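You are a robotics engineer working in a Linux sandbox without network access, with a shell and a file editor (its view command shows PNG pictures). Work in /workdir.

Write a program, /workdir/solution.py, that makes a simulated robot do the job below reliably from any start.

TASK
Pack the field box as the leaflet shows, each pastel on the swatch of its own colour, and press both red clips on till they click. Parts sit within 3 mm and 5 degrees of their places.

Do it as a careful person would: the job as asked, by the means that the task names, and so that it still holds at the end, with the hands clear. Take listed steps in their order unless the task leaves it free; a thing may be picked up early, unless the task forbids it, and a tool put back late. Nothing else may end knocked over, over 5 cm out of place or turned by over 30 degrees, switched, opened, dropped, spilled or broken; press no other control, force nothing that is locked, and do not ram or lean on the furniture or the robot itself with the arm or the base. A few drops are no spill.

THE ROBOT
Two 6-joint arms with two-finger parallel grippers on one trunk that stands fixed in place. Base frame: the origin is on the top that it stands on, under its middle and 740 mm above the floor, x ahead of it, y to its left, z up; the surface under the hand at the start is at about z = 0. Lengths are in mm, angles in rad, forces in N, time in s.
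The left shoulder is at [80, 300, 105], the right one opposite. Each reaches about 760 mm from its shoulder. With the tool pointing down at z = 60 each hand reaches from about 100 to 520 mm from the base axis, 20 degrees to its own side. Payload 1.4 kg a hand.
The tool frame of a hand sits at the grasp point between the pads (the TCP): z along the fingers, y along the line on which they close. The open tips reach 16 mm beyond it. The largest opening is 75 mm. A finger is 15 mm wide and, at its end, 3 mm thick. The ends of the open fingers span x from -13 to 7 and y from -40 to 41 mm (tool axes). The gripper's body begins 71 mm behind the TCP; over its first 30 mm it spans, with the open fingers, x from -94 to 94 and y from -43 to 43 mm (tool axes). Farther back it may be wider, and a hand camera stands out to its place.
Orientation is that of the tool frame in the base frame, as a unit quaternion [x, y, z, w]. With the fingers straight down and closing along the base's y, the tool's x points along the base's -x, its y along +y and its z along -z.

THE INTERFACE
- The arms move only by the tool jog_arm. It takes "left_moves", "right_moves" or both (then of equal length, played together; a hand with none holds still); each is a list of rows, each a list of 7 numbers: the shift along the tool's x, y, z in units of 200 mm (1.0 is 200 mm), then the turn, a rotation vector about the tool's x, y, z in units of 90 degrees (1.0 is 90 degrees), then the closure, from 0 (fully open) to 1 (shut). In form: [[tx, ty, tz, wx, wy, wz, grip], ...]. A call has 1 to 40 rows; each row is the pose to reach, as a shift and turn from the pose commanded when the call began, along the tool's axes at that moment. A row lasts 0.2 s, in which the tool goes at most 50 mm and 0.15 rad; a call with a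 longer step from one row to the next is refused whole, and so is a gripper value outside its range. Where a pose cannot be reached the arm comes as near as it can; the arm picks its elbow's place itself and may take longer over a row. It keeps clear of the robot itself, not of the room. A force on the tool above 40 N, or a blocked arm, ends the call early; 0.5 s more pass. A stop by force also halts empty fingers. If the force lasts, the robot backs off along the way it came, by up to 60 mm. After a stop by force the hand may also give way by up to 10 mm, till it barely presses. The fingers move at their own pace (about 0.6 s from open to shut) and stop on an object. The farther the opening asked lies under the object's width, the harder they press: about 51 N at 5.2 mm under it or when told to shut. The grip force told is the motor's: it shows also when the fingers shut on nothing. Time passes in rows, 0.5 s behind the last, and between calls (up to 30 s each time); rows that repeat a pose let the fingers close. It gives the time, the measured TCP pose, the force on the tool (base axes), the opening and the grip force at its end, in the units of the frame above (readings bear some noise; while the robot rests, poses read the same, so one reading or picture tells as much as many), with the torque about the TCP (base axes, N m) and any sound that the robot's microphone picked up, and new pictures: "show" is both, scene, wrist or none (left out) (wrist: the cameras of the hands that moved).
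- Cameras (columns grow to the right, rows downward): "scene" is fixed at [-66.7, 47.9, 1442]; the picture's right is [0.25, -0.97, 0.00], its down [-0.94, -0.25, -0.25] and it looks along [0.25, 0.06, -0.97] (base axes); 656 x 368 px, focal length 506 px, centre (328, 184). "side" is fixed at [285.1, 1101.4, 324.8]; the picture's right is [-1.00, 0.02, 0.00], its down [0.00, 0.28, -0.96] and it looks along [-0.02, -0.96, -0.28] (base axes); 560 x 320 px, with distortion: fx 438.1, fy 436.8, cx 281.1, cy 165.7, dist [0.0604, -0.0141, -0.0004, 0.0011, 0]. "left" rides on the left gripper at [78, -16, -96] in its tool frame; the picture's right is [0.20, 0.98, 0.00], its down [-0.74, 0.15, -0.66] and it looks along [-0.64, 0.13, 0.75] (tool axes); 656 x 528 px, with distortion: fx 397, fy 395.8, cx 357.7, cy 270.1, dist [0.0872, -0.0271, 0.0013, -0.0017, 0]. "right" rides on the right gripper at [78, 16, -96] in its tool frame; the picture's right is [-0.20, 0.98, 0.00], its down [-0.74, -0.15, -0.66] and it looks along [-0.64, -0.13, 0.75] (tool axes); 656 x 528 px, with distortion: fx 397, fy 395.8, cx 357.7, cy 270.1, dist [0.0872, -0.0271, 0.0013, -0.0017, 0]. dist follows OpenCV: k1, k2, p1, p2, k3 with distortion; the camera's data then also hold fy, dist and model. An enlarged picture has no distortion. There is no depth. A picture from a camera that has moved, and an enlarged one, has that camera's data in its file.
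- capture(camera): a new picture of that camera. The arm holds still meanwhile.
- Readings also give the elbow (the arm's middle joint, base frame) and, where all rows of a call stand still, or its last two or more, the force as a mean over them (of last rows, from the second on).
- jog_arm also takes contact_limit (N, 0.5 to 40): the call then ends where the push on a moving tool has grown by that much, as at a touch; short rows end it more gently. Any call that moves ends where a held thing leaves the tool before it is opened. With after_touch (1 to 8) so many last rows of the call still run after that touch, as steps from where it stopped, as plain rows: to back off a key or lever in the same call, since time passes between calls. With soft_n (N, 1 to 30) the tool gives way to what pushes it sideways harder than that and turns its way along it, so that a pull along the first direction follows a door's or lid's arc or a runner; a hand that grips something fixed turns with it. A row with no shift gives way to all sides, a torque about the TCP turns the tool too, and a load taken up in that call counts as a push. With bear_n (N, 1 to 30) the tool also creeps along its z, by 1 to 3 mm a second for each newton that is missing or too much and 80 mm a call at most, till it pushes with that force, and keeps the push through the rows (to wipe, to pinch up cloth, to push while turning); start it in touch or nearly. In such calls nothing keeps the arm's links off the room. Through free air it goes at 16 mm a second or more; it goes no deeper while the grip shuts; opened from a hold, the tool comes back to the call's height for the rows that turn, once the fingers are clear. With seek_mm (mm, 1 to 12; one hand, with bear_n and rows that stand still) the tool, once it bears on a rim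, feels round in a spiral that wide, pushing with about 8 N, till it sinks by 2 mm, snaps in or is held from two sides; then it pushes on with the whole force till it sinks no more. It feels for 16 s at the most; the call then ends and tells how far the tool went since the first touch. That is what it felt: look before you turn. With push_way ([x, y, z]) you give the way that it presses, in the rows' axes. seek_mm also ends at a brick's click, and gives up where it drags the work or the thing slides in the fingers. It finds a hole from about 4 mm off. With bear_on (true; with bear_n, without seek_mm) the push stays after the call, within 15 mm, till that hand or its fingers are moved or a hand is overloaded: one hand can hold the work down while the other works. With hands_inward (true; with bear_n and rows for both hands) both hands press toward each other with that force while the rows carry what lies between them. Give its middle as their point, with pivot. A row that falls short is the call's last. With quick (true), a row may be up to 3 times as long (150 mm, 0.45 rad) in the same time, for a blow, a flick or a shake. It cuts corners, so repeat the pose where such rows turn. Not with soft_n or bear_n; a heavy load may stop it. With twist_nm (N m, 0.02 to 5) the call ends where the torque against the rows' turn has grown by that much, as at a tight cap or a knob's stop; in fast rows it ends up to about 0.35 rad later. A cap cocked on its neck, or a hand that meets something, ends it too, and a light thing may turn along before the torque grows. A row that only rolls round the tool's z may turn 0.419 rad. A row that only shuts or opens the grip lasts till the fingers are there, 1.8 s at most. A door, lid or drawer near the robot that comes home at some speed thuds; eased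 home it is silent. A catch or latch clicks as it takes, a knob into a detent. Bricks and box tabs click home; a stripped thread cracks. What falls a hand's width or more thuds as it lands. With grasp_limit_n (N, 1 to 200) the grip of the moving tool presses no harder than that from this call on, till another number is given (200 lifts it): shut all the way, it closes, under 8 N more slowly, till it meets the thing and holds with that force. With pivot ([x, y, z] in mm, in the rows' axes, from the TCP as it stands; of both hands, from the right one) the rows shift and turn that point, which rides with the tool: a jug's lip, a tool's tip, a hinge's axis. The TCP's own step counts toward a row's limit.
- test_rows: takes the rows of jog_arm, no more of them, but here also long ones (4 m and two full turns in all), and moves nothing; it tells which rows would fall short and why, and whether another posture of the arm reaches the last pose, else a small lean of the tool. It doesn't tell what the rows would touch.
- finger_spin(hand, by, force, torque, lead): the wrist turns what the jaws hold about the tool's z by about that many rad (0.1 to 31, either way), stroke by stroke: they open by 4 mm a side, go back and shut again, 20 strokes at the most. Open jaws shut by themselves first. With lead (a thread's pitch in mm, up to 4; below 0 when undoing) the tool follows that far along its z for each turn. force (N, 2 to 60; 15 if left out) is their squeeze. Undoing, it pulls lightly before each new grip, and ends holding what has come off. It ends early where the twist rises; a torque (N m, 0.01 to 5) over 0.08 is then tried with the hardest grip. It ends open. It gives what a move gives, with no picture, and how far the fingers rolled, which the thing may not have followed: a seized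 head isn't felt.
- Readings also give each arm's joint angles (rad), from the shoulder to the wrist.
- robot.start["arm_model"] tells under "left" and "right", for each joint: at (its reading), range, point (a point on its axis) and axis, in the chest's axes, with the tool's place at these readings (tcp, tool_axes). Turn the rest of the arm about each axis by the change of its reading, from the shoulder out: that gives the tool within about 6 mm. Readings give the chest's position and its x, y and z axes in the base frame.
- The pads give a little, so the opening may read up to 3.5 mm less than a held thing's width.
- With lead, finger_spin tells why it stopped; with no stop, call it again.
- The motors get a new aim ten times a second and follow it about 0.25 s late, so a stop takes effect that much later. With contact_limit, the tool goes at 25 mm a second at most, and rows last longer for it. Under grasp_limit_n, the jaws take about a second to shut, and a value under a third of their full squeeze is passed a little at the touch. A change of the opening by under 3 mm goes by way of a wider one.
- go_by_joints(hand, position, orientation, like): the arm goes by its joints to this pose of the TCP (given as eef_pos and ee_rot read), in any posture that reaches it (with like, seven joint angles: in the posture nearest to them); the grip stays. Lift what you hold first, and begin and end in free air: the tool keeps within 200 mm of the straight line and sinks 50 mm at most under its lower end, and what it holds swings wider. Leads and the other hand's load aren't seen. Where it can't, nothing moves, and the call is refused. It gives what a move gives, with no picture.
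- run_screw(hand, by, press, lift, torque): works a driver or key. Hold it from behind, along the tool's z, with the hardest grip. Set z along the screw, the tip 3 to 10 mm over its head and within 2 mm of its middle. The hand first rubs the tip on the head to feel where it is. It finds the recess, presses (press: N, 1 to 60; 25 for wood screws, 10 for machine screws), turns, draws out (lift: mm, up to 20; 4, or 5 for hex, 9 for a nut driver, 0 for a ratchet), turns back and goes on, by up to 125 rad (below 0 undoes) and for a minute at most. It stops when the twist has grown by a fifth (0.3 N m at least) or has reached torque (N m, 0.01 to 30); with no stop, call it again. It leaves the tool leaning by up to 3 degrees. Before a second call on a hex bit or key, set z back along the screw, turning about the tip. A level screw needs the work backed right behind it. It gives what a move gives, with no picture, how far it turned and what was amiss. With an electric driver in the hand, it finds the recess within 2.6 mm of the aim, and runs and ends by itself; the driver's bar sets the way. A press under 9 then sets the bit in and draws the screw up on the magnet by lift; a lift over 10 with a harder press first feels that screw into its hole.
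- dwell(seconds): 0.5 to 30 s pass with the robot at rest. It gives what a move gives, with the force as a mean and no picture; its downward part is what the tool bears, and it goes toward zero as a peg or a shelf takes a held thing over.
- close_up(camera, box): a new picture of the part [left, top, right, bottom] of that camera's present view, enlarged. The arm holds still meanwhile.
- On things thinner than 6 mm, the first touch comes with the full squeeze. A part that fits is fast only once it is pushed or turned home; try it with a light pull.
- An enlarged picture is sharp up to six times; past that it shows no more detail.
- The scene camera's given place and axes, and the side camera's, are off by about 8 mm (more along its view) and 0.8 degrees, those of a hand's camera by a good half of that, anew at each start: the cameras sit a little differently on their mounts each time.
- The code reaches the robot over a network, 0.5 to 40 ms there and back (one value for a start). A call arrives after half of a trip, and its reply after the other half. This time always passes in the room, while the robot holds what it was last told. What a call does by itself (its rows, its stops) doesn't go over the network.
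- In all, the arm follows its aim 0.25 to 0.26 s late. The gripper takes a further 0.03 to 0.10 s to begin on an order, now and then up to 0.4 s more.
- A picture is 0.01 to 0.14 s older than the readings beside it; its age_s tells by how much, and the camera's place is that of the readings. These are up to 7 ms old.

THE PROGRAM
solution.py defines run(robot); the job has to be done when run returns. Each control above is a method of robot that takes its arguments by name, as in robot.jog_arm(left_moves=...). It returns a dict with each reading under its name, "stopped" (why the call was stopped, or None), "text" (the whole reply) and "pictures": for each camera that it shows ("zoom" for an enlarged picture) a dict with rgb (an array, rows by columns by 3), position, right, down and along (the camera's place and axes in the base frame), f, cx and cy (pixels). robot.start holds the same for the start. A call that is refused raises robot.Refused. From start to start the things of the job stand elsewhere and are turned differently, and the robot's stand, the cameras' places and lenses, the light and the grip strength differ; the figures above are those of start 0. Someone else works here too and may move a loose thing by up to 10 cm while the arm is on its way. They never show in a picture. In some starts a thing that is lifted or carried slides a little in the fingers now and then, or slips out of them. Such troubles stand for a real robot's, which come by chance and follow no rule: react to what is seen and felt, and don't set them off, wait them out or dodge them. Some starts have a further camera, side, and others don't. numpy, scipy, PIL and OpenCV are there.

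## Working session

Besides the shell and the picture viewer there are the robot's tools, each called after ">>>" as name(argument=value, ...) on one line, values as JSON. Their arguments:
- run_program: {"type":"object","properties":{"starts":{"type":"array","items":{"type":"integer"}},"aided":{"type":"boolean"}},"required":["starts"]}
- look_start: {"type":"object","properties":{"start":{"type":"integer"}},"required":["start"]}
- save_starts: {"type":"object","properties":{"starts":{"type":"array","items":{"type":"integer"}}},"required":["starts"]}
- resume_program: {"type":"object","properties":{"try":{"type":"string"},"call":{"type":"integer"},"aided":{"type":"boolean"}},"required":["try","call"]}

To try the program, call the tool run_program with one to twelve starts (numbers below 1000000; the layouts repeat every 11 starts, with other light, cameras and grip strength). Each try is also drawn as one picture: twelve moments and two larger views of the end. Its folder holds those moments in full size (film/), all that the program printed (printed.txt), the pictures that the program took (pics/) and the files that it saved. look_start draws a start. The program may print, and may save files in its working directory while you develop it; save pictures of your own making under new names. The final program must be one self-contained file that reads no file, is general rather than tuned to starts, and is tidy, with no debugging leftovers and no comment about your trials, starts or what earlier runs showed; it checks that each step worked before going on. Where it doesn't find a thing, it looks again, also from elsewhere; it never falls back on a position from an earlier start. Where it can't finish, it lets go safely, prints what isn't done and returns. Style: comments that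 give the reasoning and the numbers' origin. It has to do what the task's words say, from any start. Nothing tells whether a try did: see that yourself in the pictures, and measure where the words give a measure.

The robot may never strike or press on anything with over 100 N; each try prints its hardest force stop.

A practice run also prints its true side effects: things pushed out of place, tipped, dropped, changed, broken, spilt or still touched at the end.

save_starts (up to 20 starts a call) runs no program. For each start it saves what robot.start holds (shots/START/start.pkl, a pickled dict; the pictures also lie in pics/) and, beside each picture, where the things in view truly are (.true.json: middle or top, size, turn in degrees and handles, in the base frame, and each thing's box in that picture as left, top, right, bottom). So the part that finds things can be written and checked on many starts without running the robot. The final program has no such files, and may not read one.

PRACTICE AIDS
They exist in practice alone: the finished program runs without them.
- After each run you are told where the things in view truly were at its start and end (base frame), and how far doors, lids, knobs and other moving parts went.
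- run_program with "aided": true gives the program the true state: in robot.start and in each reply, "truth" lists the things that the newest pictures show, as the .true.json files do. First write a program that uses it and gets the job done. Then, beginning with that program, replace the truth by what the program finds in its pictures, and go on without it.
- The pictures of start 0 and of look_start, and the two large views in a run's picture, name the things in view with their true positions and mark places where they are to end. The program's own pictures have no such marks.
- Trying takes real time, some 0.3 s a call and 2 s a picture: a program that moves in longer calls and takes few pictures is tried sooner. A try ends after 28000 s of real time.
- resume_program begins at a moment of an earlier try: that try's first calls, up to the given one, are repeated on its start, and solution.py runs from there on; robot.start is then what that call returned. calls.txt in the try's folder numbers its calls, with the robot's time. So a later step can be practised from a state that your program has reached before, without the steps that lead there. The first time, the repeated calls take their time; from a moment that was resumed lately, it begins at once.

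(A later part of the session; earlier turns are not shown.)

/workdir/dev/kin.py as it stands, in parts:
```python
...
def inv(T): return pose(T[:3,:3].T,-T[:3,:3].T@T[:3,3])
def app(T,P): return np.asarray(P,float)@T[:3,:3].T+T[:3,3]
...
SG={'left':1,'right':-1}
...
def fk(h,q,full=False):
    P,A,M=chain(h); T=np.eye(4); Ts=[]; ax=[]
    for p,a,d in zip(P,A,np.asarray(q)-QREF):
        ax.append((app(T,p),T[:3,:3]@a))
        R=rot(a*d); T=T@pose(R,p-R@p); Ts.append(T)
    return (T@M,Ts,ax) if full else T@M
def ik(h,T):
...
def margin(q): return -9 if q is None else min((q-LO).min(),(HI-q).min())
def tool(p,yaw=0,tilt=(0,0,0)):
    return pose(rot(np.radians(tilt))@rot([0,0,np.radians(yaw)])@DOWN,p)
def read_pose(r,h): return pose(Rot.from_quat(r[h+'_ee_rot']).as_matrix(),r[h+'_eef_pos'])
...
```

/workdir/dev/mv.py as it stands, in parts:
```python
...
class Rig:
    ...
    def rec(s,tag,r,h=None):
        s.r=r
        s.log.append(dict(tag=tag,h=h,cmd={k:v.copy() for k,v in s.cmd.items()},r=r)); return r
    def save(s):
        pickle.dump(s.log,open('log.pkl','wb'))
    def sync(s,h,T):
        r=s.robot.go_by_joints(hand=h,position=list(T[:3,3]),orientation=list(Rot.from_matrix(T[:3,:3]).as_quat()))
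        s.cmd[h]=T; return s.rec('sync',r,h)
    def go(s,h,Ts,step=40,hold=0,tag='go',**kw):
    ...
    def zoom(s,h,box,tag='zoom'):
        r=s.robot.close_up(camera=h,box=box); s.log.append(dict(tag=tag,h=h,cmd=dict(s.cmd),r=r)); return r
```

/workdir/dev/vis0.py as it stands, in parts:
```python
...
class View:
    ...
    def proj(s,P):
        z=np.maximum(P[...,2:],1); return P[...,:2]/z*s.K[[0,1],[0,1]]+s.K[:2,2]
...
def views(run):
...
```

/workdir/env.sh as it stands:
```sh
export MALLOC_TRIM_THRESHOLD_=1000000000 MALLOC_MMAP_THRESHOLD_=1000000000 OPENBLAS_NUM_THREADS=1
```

```bash
cd /workdir; cat > dev/e4.py <<'E'
def run(robot):
    g=Rig(robot); h='left'
    g.sync(h,tool((380,300,125)))
    def shot(y,c):
        g.grip[h]=c
        T=tool((260,520,120),y); r=g.go(h,T,hold=4,show='wrist')
        c=robot.start['pictures']['side']
        for t,w in (((260,520,230),115),((260,520,150),45)):
            d=np.array(t)-c['position']; u=c['cx']+c['f']*d@c['right']/(d@c['along']); v=c['cy']+c['f']*d@c['down']/(d@c['along'])
            g.zoom('side',[int(u-w),int(max(0,v-w)),int(u+w),int(v+w)])
    shot(0,0); shot(90,0); shot(90,1)
    g.grip[h]=0
    g.go(h,tool((330,620,90),0),show='wrist',hold=4)
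    for p,y in (((330,600,60),0),((380,600,70),20),((330,600,70),90),((400,560,70),90),((280,580,70),90),((360,600,100),60),((300,640,60),-20)):
        if margin(ik(h,tool(p,y)))>0: g.go(h,tool(p,y),show='wrist',hold=1)
    g.save()
E
cat dev/kin.py dev/mv.py dev/e4.py > solution.py
cat > dev/t8.py <<'E'
from ba import *
import sys
V=[v for v in views(sys.argv[1]) if v.name=='zoom']
out=[]
for i,v in enumerate(V):
    T=inv(v.T)@read_pose(v.r,'left'); k=0 if i<2 else 1; sc=2
    im=cv2.resize(v.raw[...,::-1],None,fx=sc,fy=sc,interpolation=cv2.INTER_CUBIC); im=(255*(im/255.)**.6).astype(np.uint8)
    st=20 if i%2==0 else 10
    for a in range(-120,121,st):
        for z in range(-260,41,st):
            p=np.zeros(3); p[k]=a; p[2]=z; u=tuple(((v.proj(app(T,p))+.5)*sc).astype(int).tolist())
            cv2.circle(im,u,3 if a==0 and z==0 else 1,(0,0,255) if a==0 or z%100==0 else (0,255,255),-1)
    out.append(im[:,230:-230])
cv2.imwrite('v/a.png',np.vstack([np.hstack(out[:2]),np.hstack([out[2],out[5]])]))
E
```

```text
(no output)
```

>>> run_program(starts=[0])

```text
start 0: the program ran to its end; ended at 24 s after 17 calls; force stops 0; side effects: none; picture: runs/008_start0/film.png
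truly, at the start (base frame, mm): field box middle [297.0, 200.0, 28.0], turned -90.0 degrees; chunky pastel middle [101.0, 142.0, 9.0], turned -115.0 degrees; chunky pastel middle [529.0, -118.0, 13.0], turned -141.0 degrees; chunky pastel middle [68.0, -122.0, 9.0], turned -10.0 degrees; chunky pastel middle [438.0, -190.0, 17.0], turned 169.0 degrees; chunky pastel middle [343.0, 14.0, 17.0], turned 66.0 degrees; chunky pastel middle [348.0, -70.0, 17.0], turned 179.0 degrees; chunky pastel middle [462.0, -120.0, 17.0], turned -45.0 degrees; chunky pastel middle [260.0, -95.0, 17.0], turned 122.0 degrees; chunky pastel middle [454.0, -13.0, 17.0], turned -41.0 degrees; chunky pastel middle [133.0, 61.0, 9.0], turned 129.0 degrees; chunky pastel middle [491.0, 101.0, 17.0], turned -64.0 degrees; chunky pastel middle [153.0, -61.0, 9.0], turned -86.0 degrees; foam-lined cover middle [183.0, 495.0, 21.0], turned -44.0 degrees; foam-lined cover middle [355.0, 450.0, 22.0], turned 0.0 degrees; foam-lined cover middle [463.0, 450.0, 22.0], turned 0.0 degrees
truly, at the end (base frame, mm): field box middle [297.0, 200.0, 28.0], turned -90.0 degrees; chunky pastel middle [101.0, 142.0, 9.0], turned -115.0 degrees; chunky pastel middle [529.0, -118.0, 13.0], turned -141.0 degrees; chunky pastel middle [68.0, -122.0, 9.0], turned -10.0 degrees; chunky pastel middle [438.0, -190.0, 17.0], turned 169.0 degrees; chunky pastel middle [343.0, 14.0, 17.0], turned 66.0 degrees; chunky pastel middle [348.0, -70.0, 17.0], turned 179.0 degrees; chunky pastel middle [462.0, -120.0, 17.0], turned -45.0 degrees; chunky pastel middle [260.0, -95.0, 17.0], turned 122.0 degrees; chunky pastel middle [454.0, -13.0, 17.0], turned -41.0 degrees; chunky pastel middle [133.0, 61.0, 9.0], turned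 129.0 degrees; chunky pastel middle [491.0, 101.0, 17.0], turned -64.0 degrees; chunky pastel middle [153.0, -61.0, 9.0], turned -86.0 degrees; foam-lined cover middle [183.0, 495.0, 21.0], turned -44.0 degrees; foam-lined cover middle [355.0, 450.0, 22.0], turned 0.0 degrees; foam-lined cover middle [463.0, 450.0, 22.0], turned 0.0 degrees
```

```bash
cd /workdir; . ./env.sh; d=$(ls -d runs/* | tail -1); python3 dev/t8.py $d
```

```text
(no output)
```

View /workdir/v/a.png

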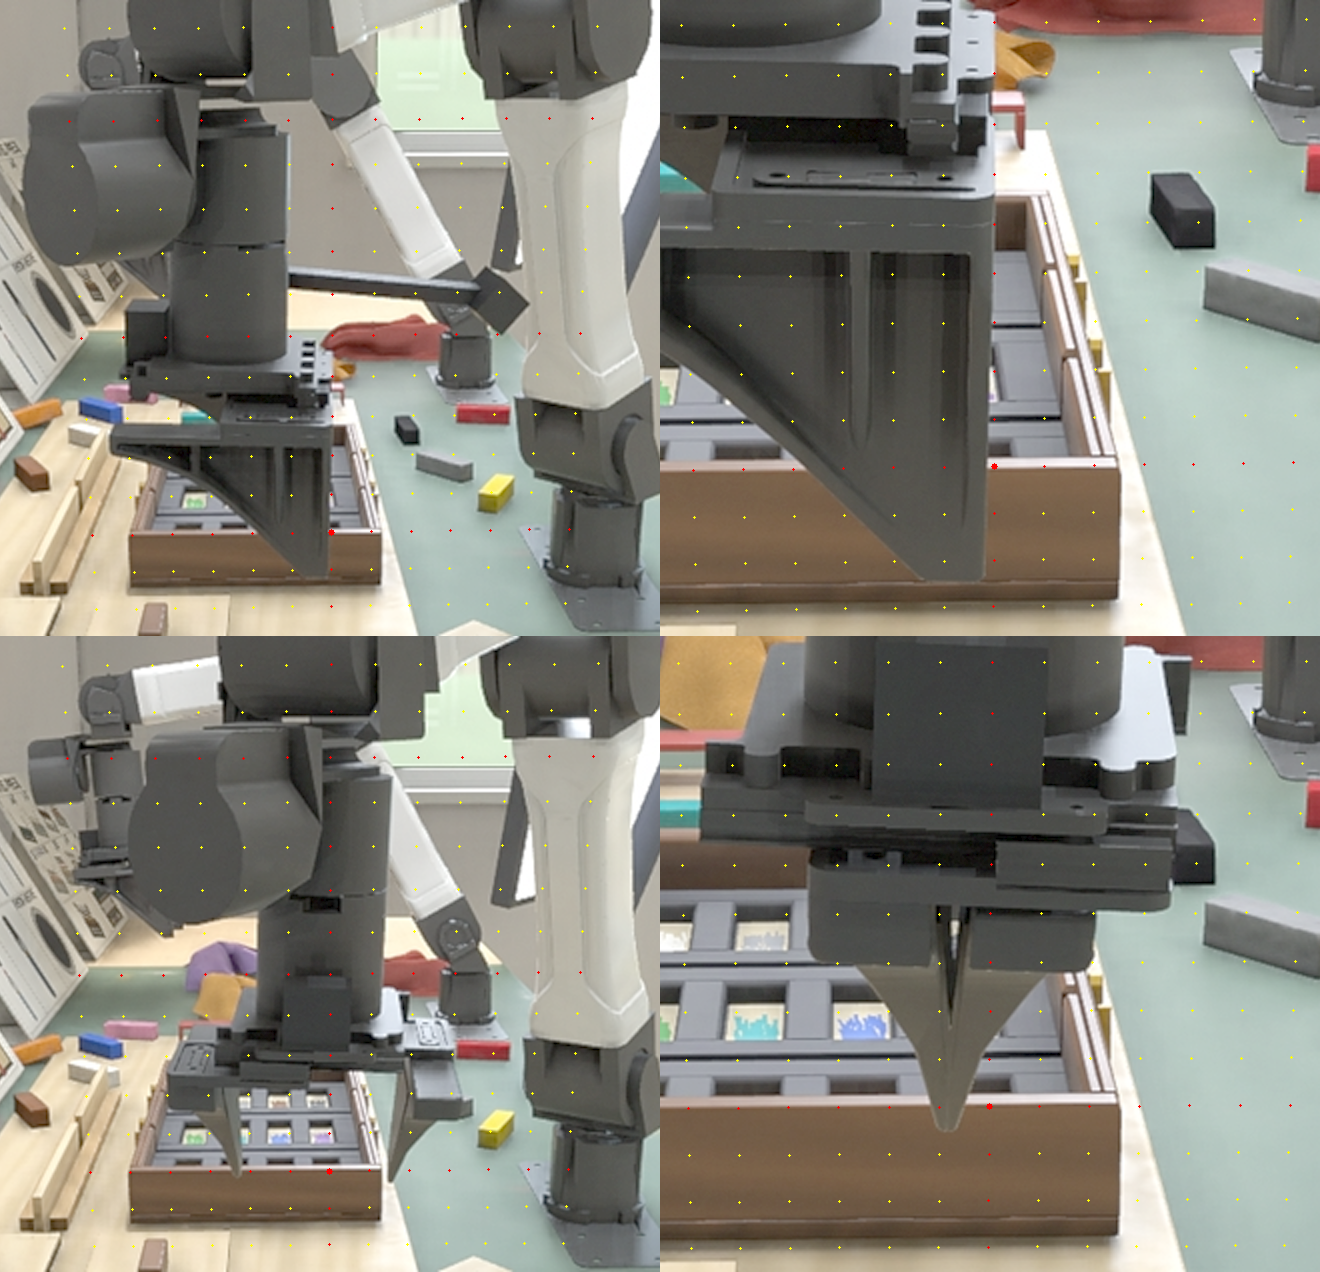

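```bash
cd /workdir; . ./env.sh; cat > dev/t9.py <<'E'
from ba import *
V=views('runs/005_start0')
V=[V[-1-4-2],*V[-4:]]
print([v.r['left_grip_width'] for v in V])
X=inv(read_pose(V[0].r,'left'))@V[0].T; print(X)
# resample in (angle about y, tangent along y) coordinates
th=np.radians(np.arange(28,76,.08)); ty=np.arange(-.95,.95,.0014)
D=np.stack([-np.sin(th)[:,None]+0*ty,ty+0*th[:,None],np.cos(th)[:,None]+0*ty],-1)
ims=[]
for v in V:
    uv=v.proj(D@X[:3,:3]*100).astype(np.float32); im=cv2.remap(v.raw,uv,None,cv2.INTER_CUBIC); ims.append(im)
pickle.dump((th,ty,ims,X,[v.r['left_grip_width'] for v in V]),open('v/f.pkl','wb'))
g=lambda im:(255*(im[...,::-1]/255.)**.6).astype(np.uint8)
cv2.imwrite('v/a.png',np.vstack([g(ims[0]),np.hstack([g(ims[3])[:,460:1138],g(ims[4])[:,460:1140]])]))
E
python3 dev/t9.py
```

```text
[75.0, 56.2, 37.8, 19.1, 0.0]
[[  0.2   -0.74  -0.64  78.3 ]
 [  0.98   0.15   0.13 -16.27]
 [  0.    -0.66   0.75 -96.98]
 [  0.     0.     0.     1.  ]]
```

View /workdir/v/a.png

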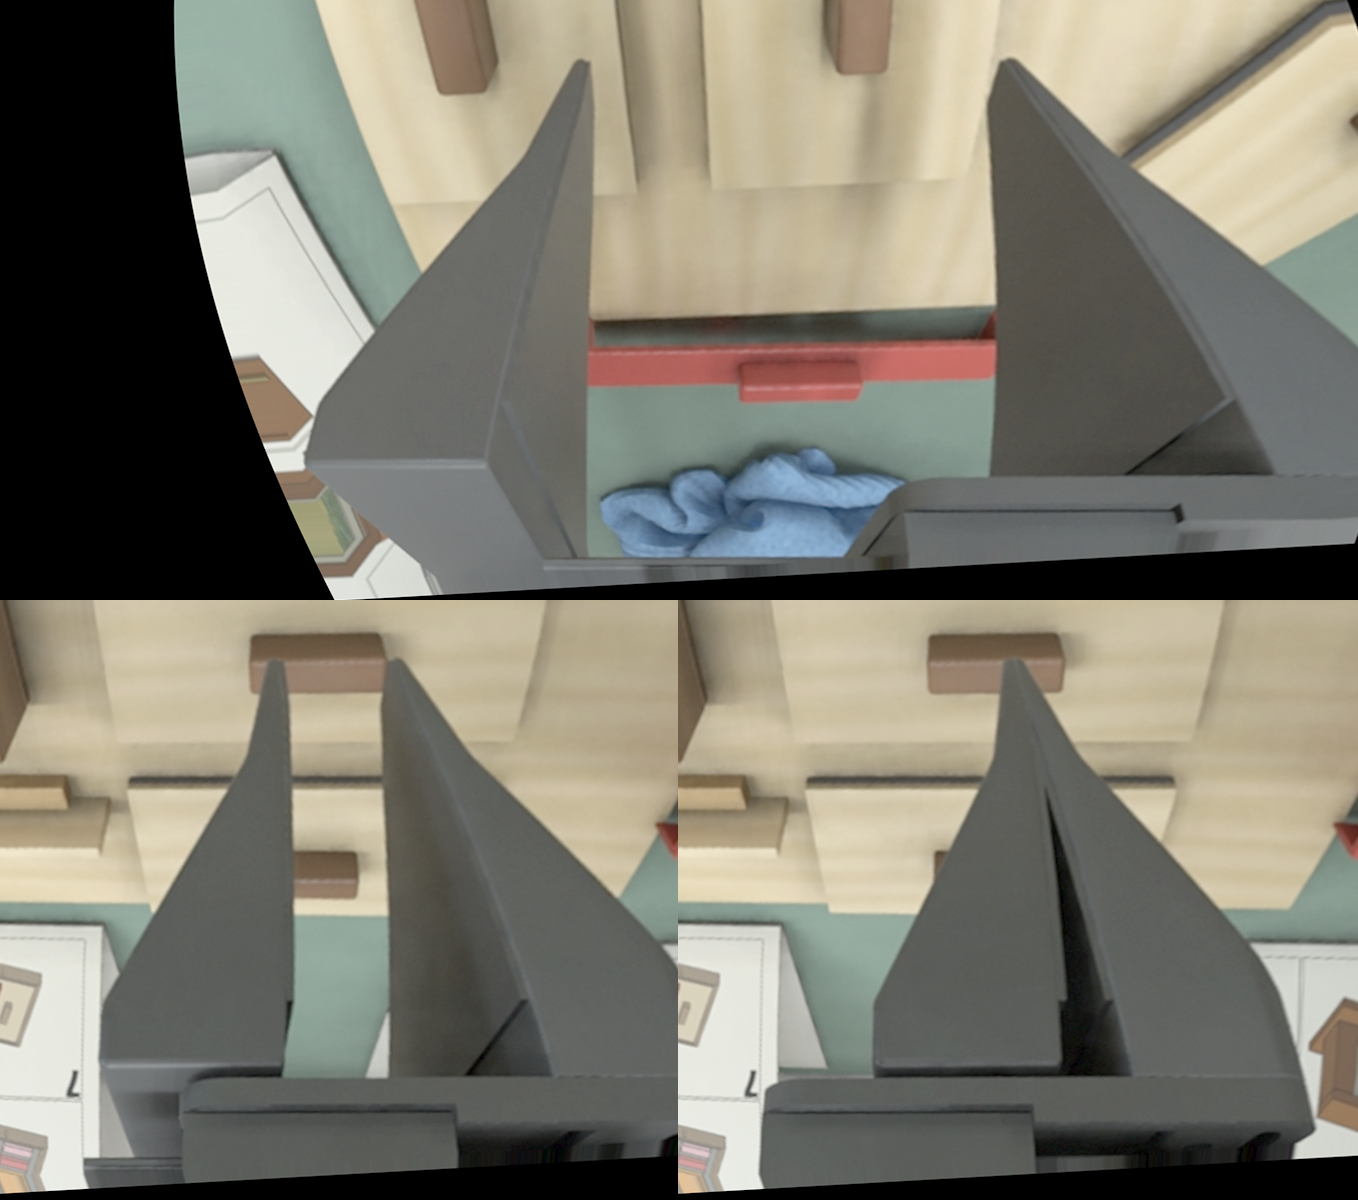

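```bash
cd /workdir; . ./env.sh; cat > dev/t10.py <<'E'
from ba import *
th,ty,ims,X,W=pickle.load(open('v/f.pkl','rb')); W=np.array(W)
def runs(im,row):
    I=im[row].astype(float); m=(I.max(1)<85)&(np.ptp(I,axis=1)<16)&(I.max(1)>3)
    m=cv2.morphologyEx(m.astype(np.uint8)[None],cv2.MORPH_CLOSE,np.ones((1,7)))[0]; d=np.diff(np.r_[0,m,0]); out=[]
    for a,b in zip(np.nonzero(d==1)[0],np.nonzero(d==-1)[0]):
        if b-a<10: continue
        L=I.sum(1); g=abs(np.gradient(cv2.GaussianBlur(L[None],(0,0),1)[0])); e=[]
        for c in (a,b):
            if c<8 or c>len(g)-8: e.append(np.nan); continue
            k=c-5+g[c-5:c+6].argmax(); e.append(ty[0]+.0014*(k+(g[k-1]-g[k+1])/(2*(g[k-1]-2*g[k]+g[k+1]))))
        out.append(e)
    return np.array(out)
for row in [68,76,90,105,125,145,165,200,240,280,320,360,400,440]:
    R=[runs(im,row) for im in ims]
    ok=[i for i in range(4) if len(R[i])==2]
    if len(ok)<2: print(row,[len(r) for r in R]); continue
    E=np.array([R[i].ravel() for i in ok]); w=W[ok]; o=[]
    for k,s in enumerate((-1,-1,1,1)):
        m=np.isfinite(E[:,k])&((w>50) if k==1 else True)
        if m.sum()<2: o.append('-'); continue
        a,b=np.polyfit(s*w[m]/2,E[m,k],1); rho=1/a
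        o.append(f'x{X[0,3]-rho*np.sin(th[row]):6.1f} z{X[2,3]+rho*np.cos(th[row]):6.1f} y{X[1,3]+b*rho:6.1f} |')
    print(row,len(ok),*o)
E
python3 dev/t10.py
```

```text
68 [0, 0, 0, 0, 0]
76 [0, 0, 0, 0, 0]
90 [0, 0, 0, 0, 0]
105 [0, 0, 0, 0, 0]
125 [0, 0, 0, 0, 0]
145 [0, 0, 0, 0, 0]
165 [0, 0, 0, 0, 0]
200 [0, 0, 0, 0, 0]
240 [0, 0, 0, 0, 0]
280 [0, 0, 0, 0, 0]
320 [0, 0, 0, 0, 0]
360 [0, 0, 0, 0, 0]
400 [0, 0, 0, 0, 0]
440 [0, 0, 0, 0, 0]
```

```bash
cd /workdir; . ./env.sh; sed -i 's/m=cv2.morphologyEx(m.astype(np.uint8)\[None\],cv2.MORPH_CLOSE,np.ones((1,7)))\[0\]; d=np.diff(np.r_\[0,m,0\])/m=cv2.morphologyEx(m.astype(np.uint8)[None],cv2.MORPH_CLOSE,np.ones((1,7)))[0].astype(int); d=np.diff(np.r_[0,m,0])/' dev/t10.py; python3 -c "
import pickle
th,ty,ims,X,W=pickle.load(open('v/f.pkl','rb')); print(ims[0].shape, ims[0][300,450:600:20])"; python3 dev/t10.py
```

```text
(600, 1358, 3) [[ 61  61  58]
 [ 60  61  58]
 [ 60  60  58]
 [ 59  59  56]
 [ 60  59  55]
 [ 68  65  58]
 [ 70  68  59]
 [133 116  89]]
68 [3, 4, 4, 4, 3]
76 [3, 3, 3, 4, 3]
90 [3, 4, 4, 5, 4]
105 [3, 5, 5, 5, 4]
125 [3, 3, 3, 3, 2]
145 [3, 3, 3, 3, 2]
165 [2, 3, 3, 3, 2]
200 [2, 3, 3, 3, 2]
240 4 x   7.3 z -31.2 y  -9.7 | x -19.8 z  -6.2 y   4.9 | x -20.5 z  -5.5 y   5.6 | x   8.3 z -32.1 y  19.7 |
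280 4 x   7.3 z -38.2 y -12.6 | x -24.7 z -11.8 y   4.7 | x -25.3 z -11.3 y   5.8 | x   8.2 z -39.0 y  22.8 |
320 [4, 3, 3, 4, 4]
360 4 x   3.6 z -48.1 y -19.4 | x -34.9 z -22.9 y   4.0 | x -35.7 z -22.4 y   6.6 | x   7.2 z -50.5 y  28.3 |
400 4 x   6.2 z -55.4 y -20.5 | x -39.2 z -29.1 y   3.7 | x -41.0 z -28.1 y   7.0 | x   6.5 z -55.6 y  29.5 |
440 3 x   6.4 z -60.7 y -20.3 | - x -46.8 z -33.8 y   7.4 | x   7.6 z -61.3 y  28.7 |
```

```bash
cd /workdir; . ./env.sh; python3 - <<'E'
s=open('dev/t10.py').read()
s=s.replace("(I.max(1)>3)","(I.max(1)>3)&(ty>-.6)").replace("R=[runs(im,row) for im in ims]","""R=[runs(im,row) for im in ims]
    pl=lambda w,s:(s*w/2+21.5)/(135-row*.1)
    R=[np.array([min(r,key=lambda e:abs(np.nanmean(e)-pl(w+row/15,s))) for s in (-1,1)]) for r,w in zip(R,W)]""")
open('dev/t10.py','w').write(s)
E
python3 dev/t10.py
```

```text
68 4 x   7.7 z  10.0 y   1.8 | x   6.2 z  12.1 y   5.1 | x   5.9 z  12.6 y   4.8 | x   7.9 z   9.6 y   8.3 |
76 4 x   7.4 z   7.8 y   1.3 | x   3.3 z  13.8 y   4.9 | x   4.1 z  12.7 y   4.8 | x   8.1 z   6.7 y   8.6 |
90 4 x   7.4 z   3.6 y   0.5 | x   0.2 z  13.7 y   5.0 | x   0.5 z  13.3 y   5.1 | x   7.9 z   2.8 y   9.5 |
105 4 x   7.3 z  -0.7 y  -0.2 | x  -2.2 z  12.1 y   5.2 | x  -3.1 z  13.4 y   5.2 | x   8.0 z  -1.7 y  10.2 |
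125 4 x   7.2 z  -6.0 y  -1.2 | x   6.7 z  -5.3 y   6.6 | x  -6.0 z  11.0 y   5.3 | x   7.9 z  -6.8 y  11.3 |
145 4 x   7.2 z -11.1 y  -2.1 | x -44.6 z  51.5 y  -0.8 | x  -8.4 z   7.9 y   5.2 | x   7.7 z -11.6 y  12.3 |
165 4 x   7.4 z -15.9 y  -3.3 | x -48.9 z  48.3 y  -1.8 | x -10.6 z   4.6 y   5.0 | x   8.8 z -17.6 y  13.0 |
200 4 x   7.3 z -23.4 y  -6.4 | x -82.4 z  69.4 y  -6.5 | x -15.5 z   0.1 y   5.3 | x   8.1 z -24.3 y  16.7 |
240 4 x   7.3 z -31.2 y  -9.7 | x -19.8 z  -6.2 y   4.9 | x -20.5 z  -5.5 y   5.6 | x   8.3 z -32.1 y  19.7 |
280 4 x   7.3 z -38.2 y -12.6 | x -24.7 z -11.8 y   4.7 | x -25.3 z -11.3 y   5.8 | x   8.2 z -39.0 y  22.8 |
320 4 x  -0.4 z -38.9 y -31.5 | x -29.8 z -17.3 y   4.3 | x -33.1 z -14.9 y   7.1 | x   8.1 z -45.2 y  25.5 |
360 4 x   3.6 z -48.1 y -19.4 | x -34.9 z -22.9 y   4.0 | x -35.7 z -22.4 y   6.6 | x   7.2 z -50.5 y  28.3 |
400 4 x   6.2 z -55.4 y -20.5 | x -39.2 z -29.1 y   3.7 | x -41.0 z -28.1 y   7.0 | x   6.5 z -55.6 y  29.5 |
440 4 x   7.0 z -61.0 y -20.1 | x -45.2 z -34.6 y   3.4 | x -46.4 z -34.0 y   7.3 | x   7.6 z -61.3 y  28.7 |
```

```bash
cd /workdir; cat > dev/e5.py <<'E'
def goq(g,h,q1,**kw):
    q0=ik(h,g.cmd[h]); n=int(np.ceil(abs(q1-q0).max()/.09))
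    return g.go(h,[fk(h,q0+(q1-q0)*k/n) for k in range(1,n+1)],step=49,**kw)
def run(robot):
    g=Rig(robot); g.rec('start',robot.start)
    for h,az in (('left',2.3),('right',0.9)):
        g.sync(h,tool((370,300*SG[h],130)))
        g.grip[h]=.75
        goq(g,h,np.array([-az,.2,1.15,1.5,np.pi/2,0]),hold=1,show='wrist',tag='park')
    c=robot.start['pictures']['scene']
    P=np.array([(x,y,20) for x in range(10,720,20) for y in range(-300,760,20) if x<560 or -260<y<60],float)-c['position']
    uv=np.c_[P@c['right'],P@c['down']]/(P@c['along'])[:,None]*c['f']+[c['cx'],c['cy']]
    uv=uv[(uv>0).all(1)&(uv<[656,368]).all(1)]
    z=np.median(P@c['along'])/c['f']/1.25; size=np.array([656,368])/z
    lo,hi=uv.min(0),uv.max(0); n=np.ceil((hi-lo)/(size-6)).astype(int); k=0
    for i in range(n[0]):
        for j in range(n[1]):
            a=np.clip(lo+(hi-lo)*(np.array([i,j])+.5)/n-size/2,0,[656,368]-size)
            if ((uv>a)&(uv<a+size)).all(1).any(): g.zoom('scene',[int(x) for x in (*a,*(a+size))],tag='tile'); k+=1
    g.rec('scene',robot.capture(camera='scene'))
    print(k,round(z,2)); g.save()
E
cat dev/kin.py dev/mv.py dev/e5.py > solution.py
```

```text
(no output)
```

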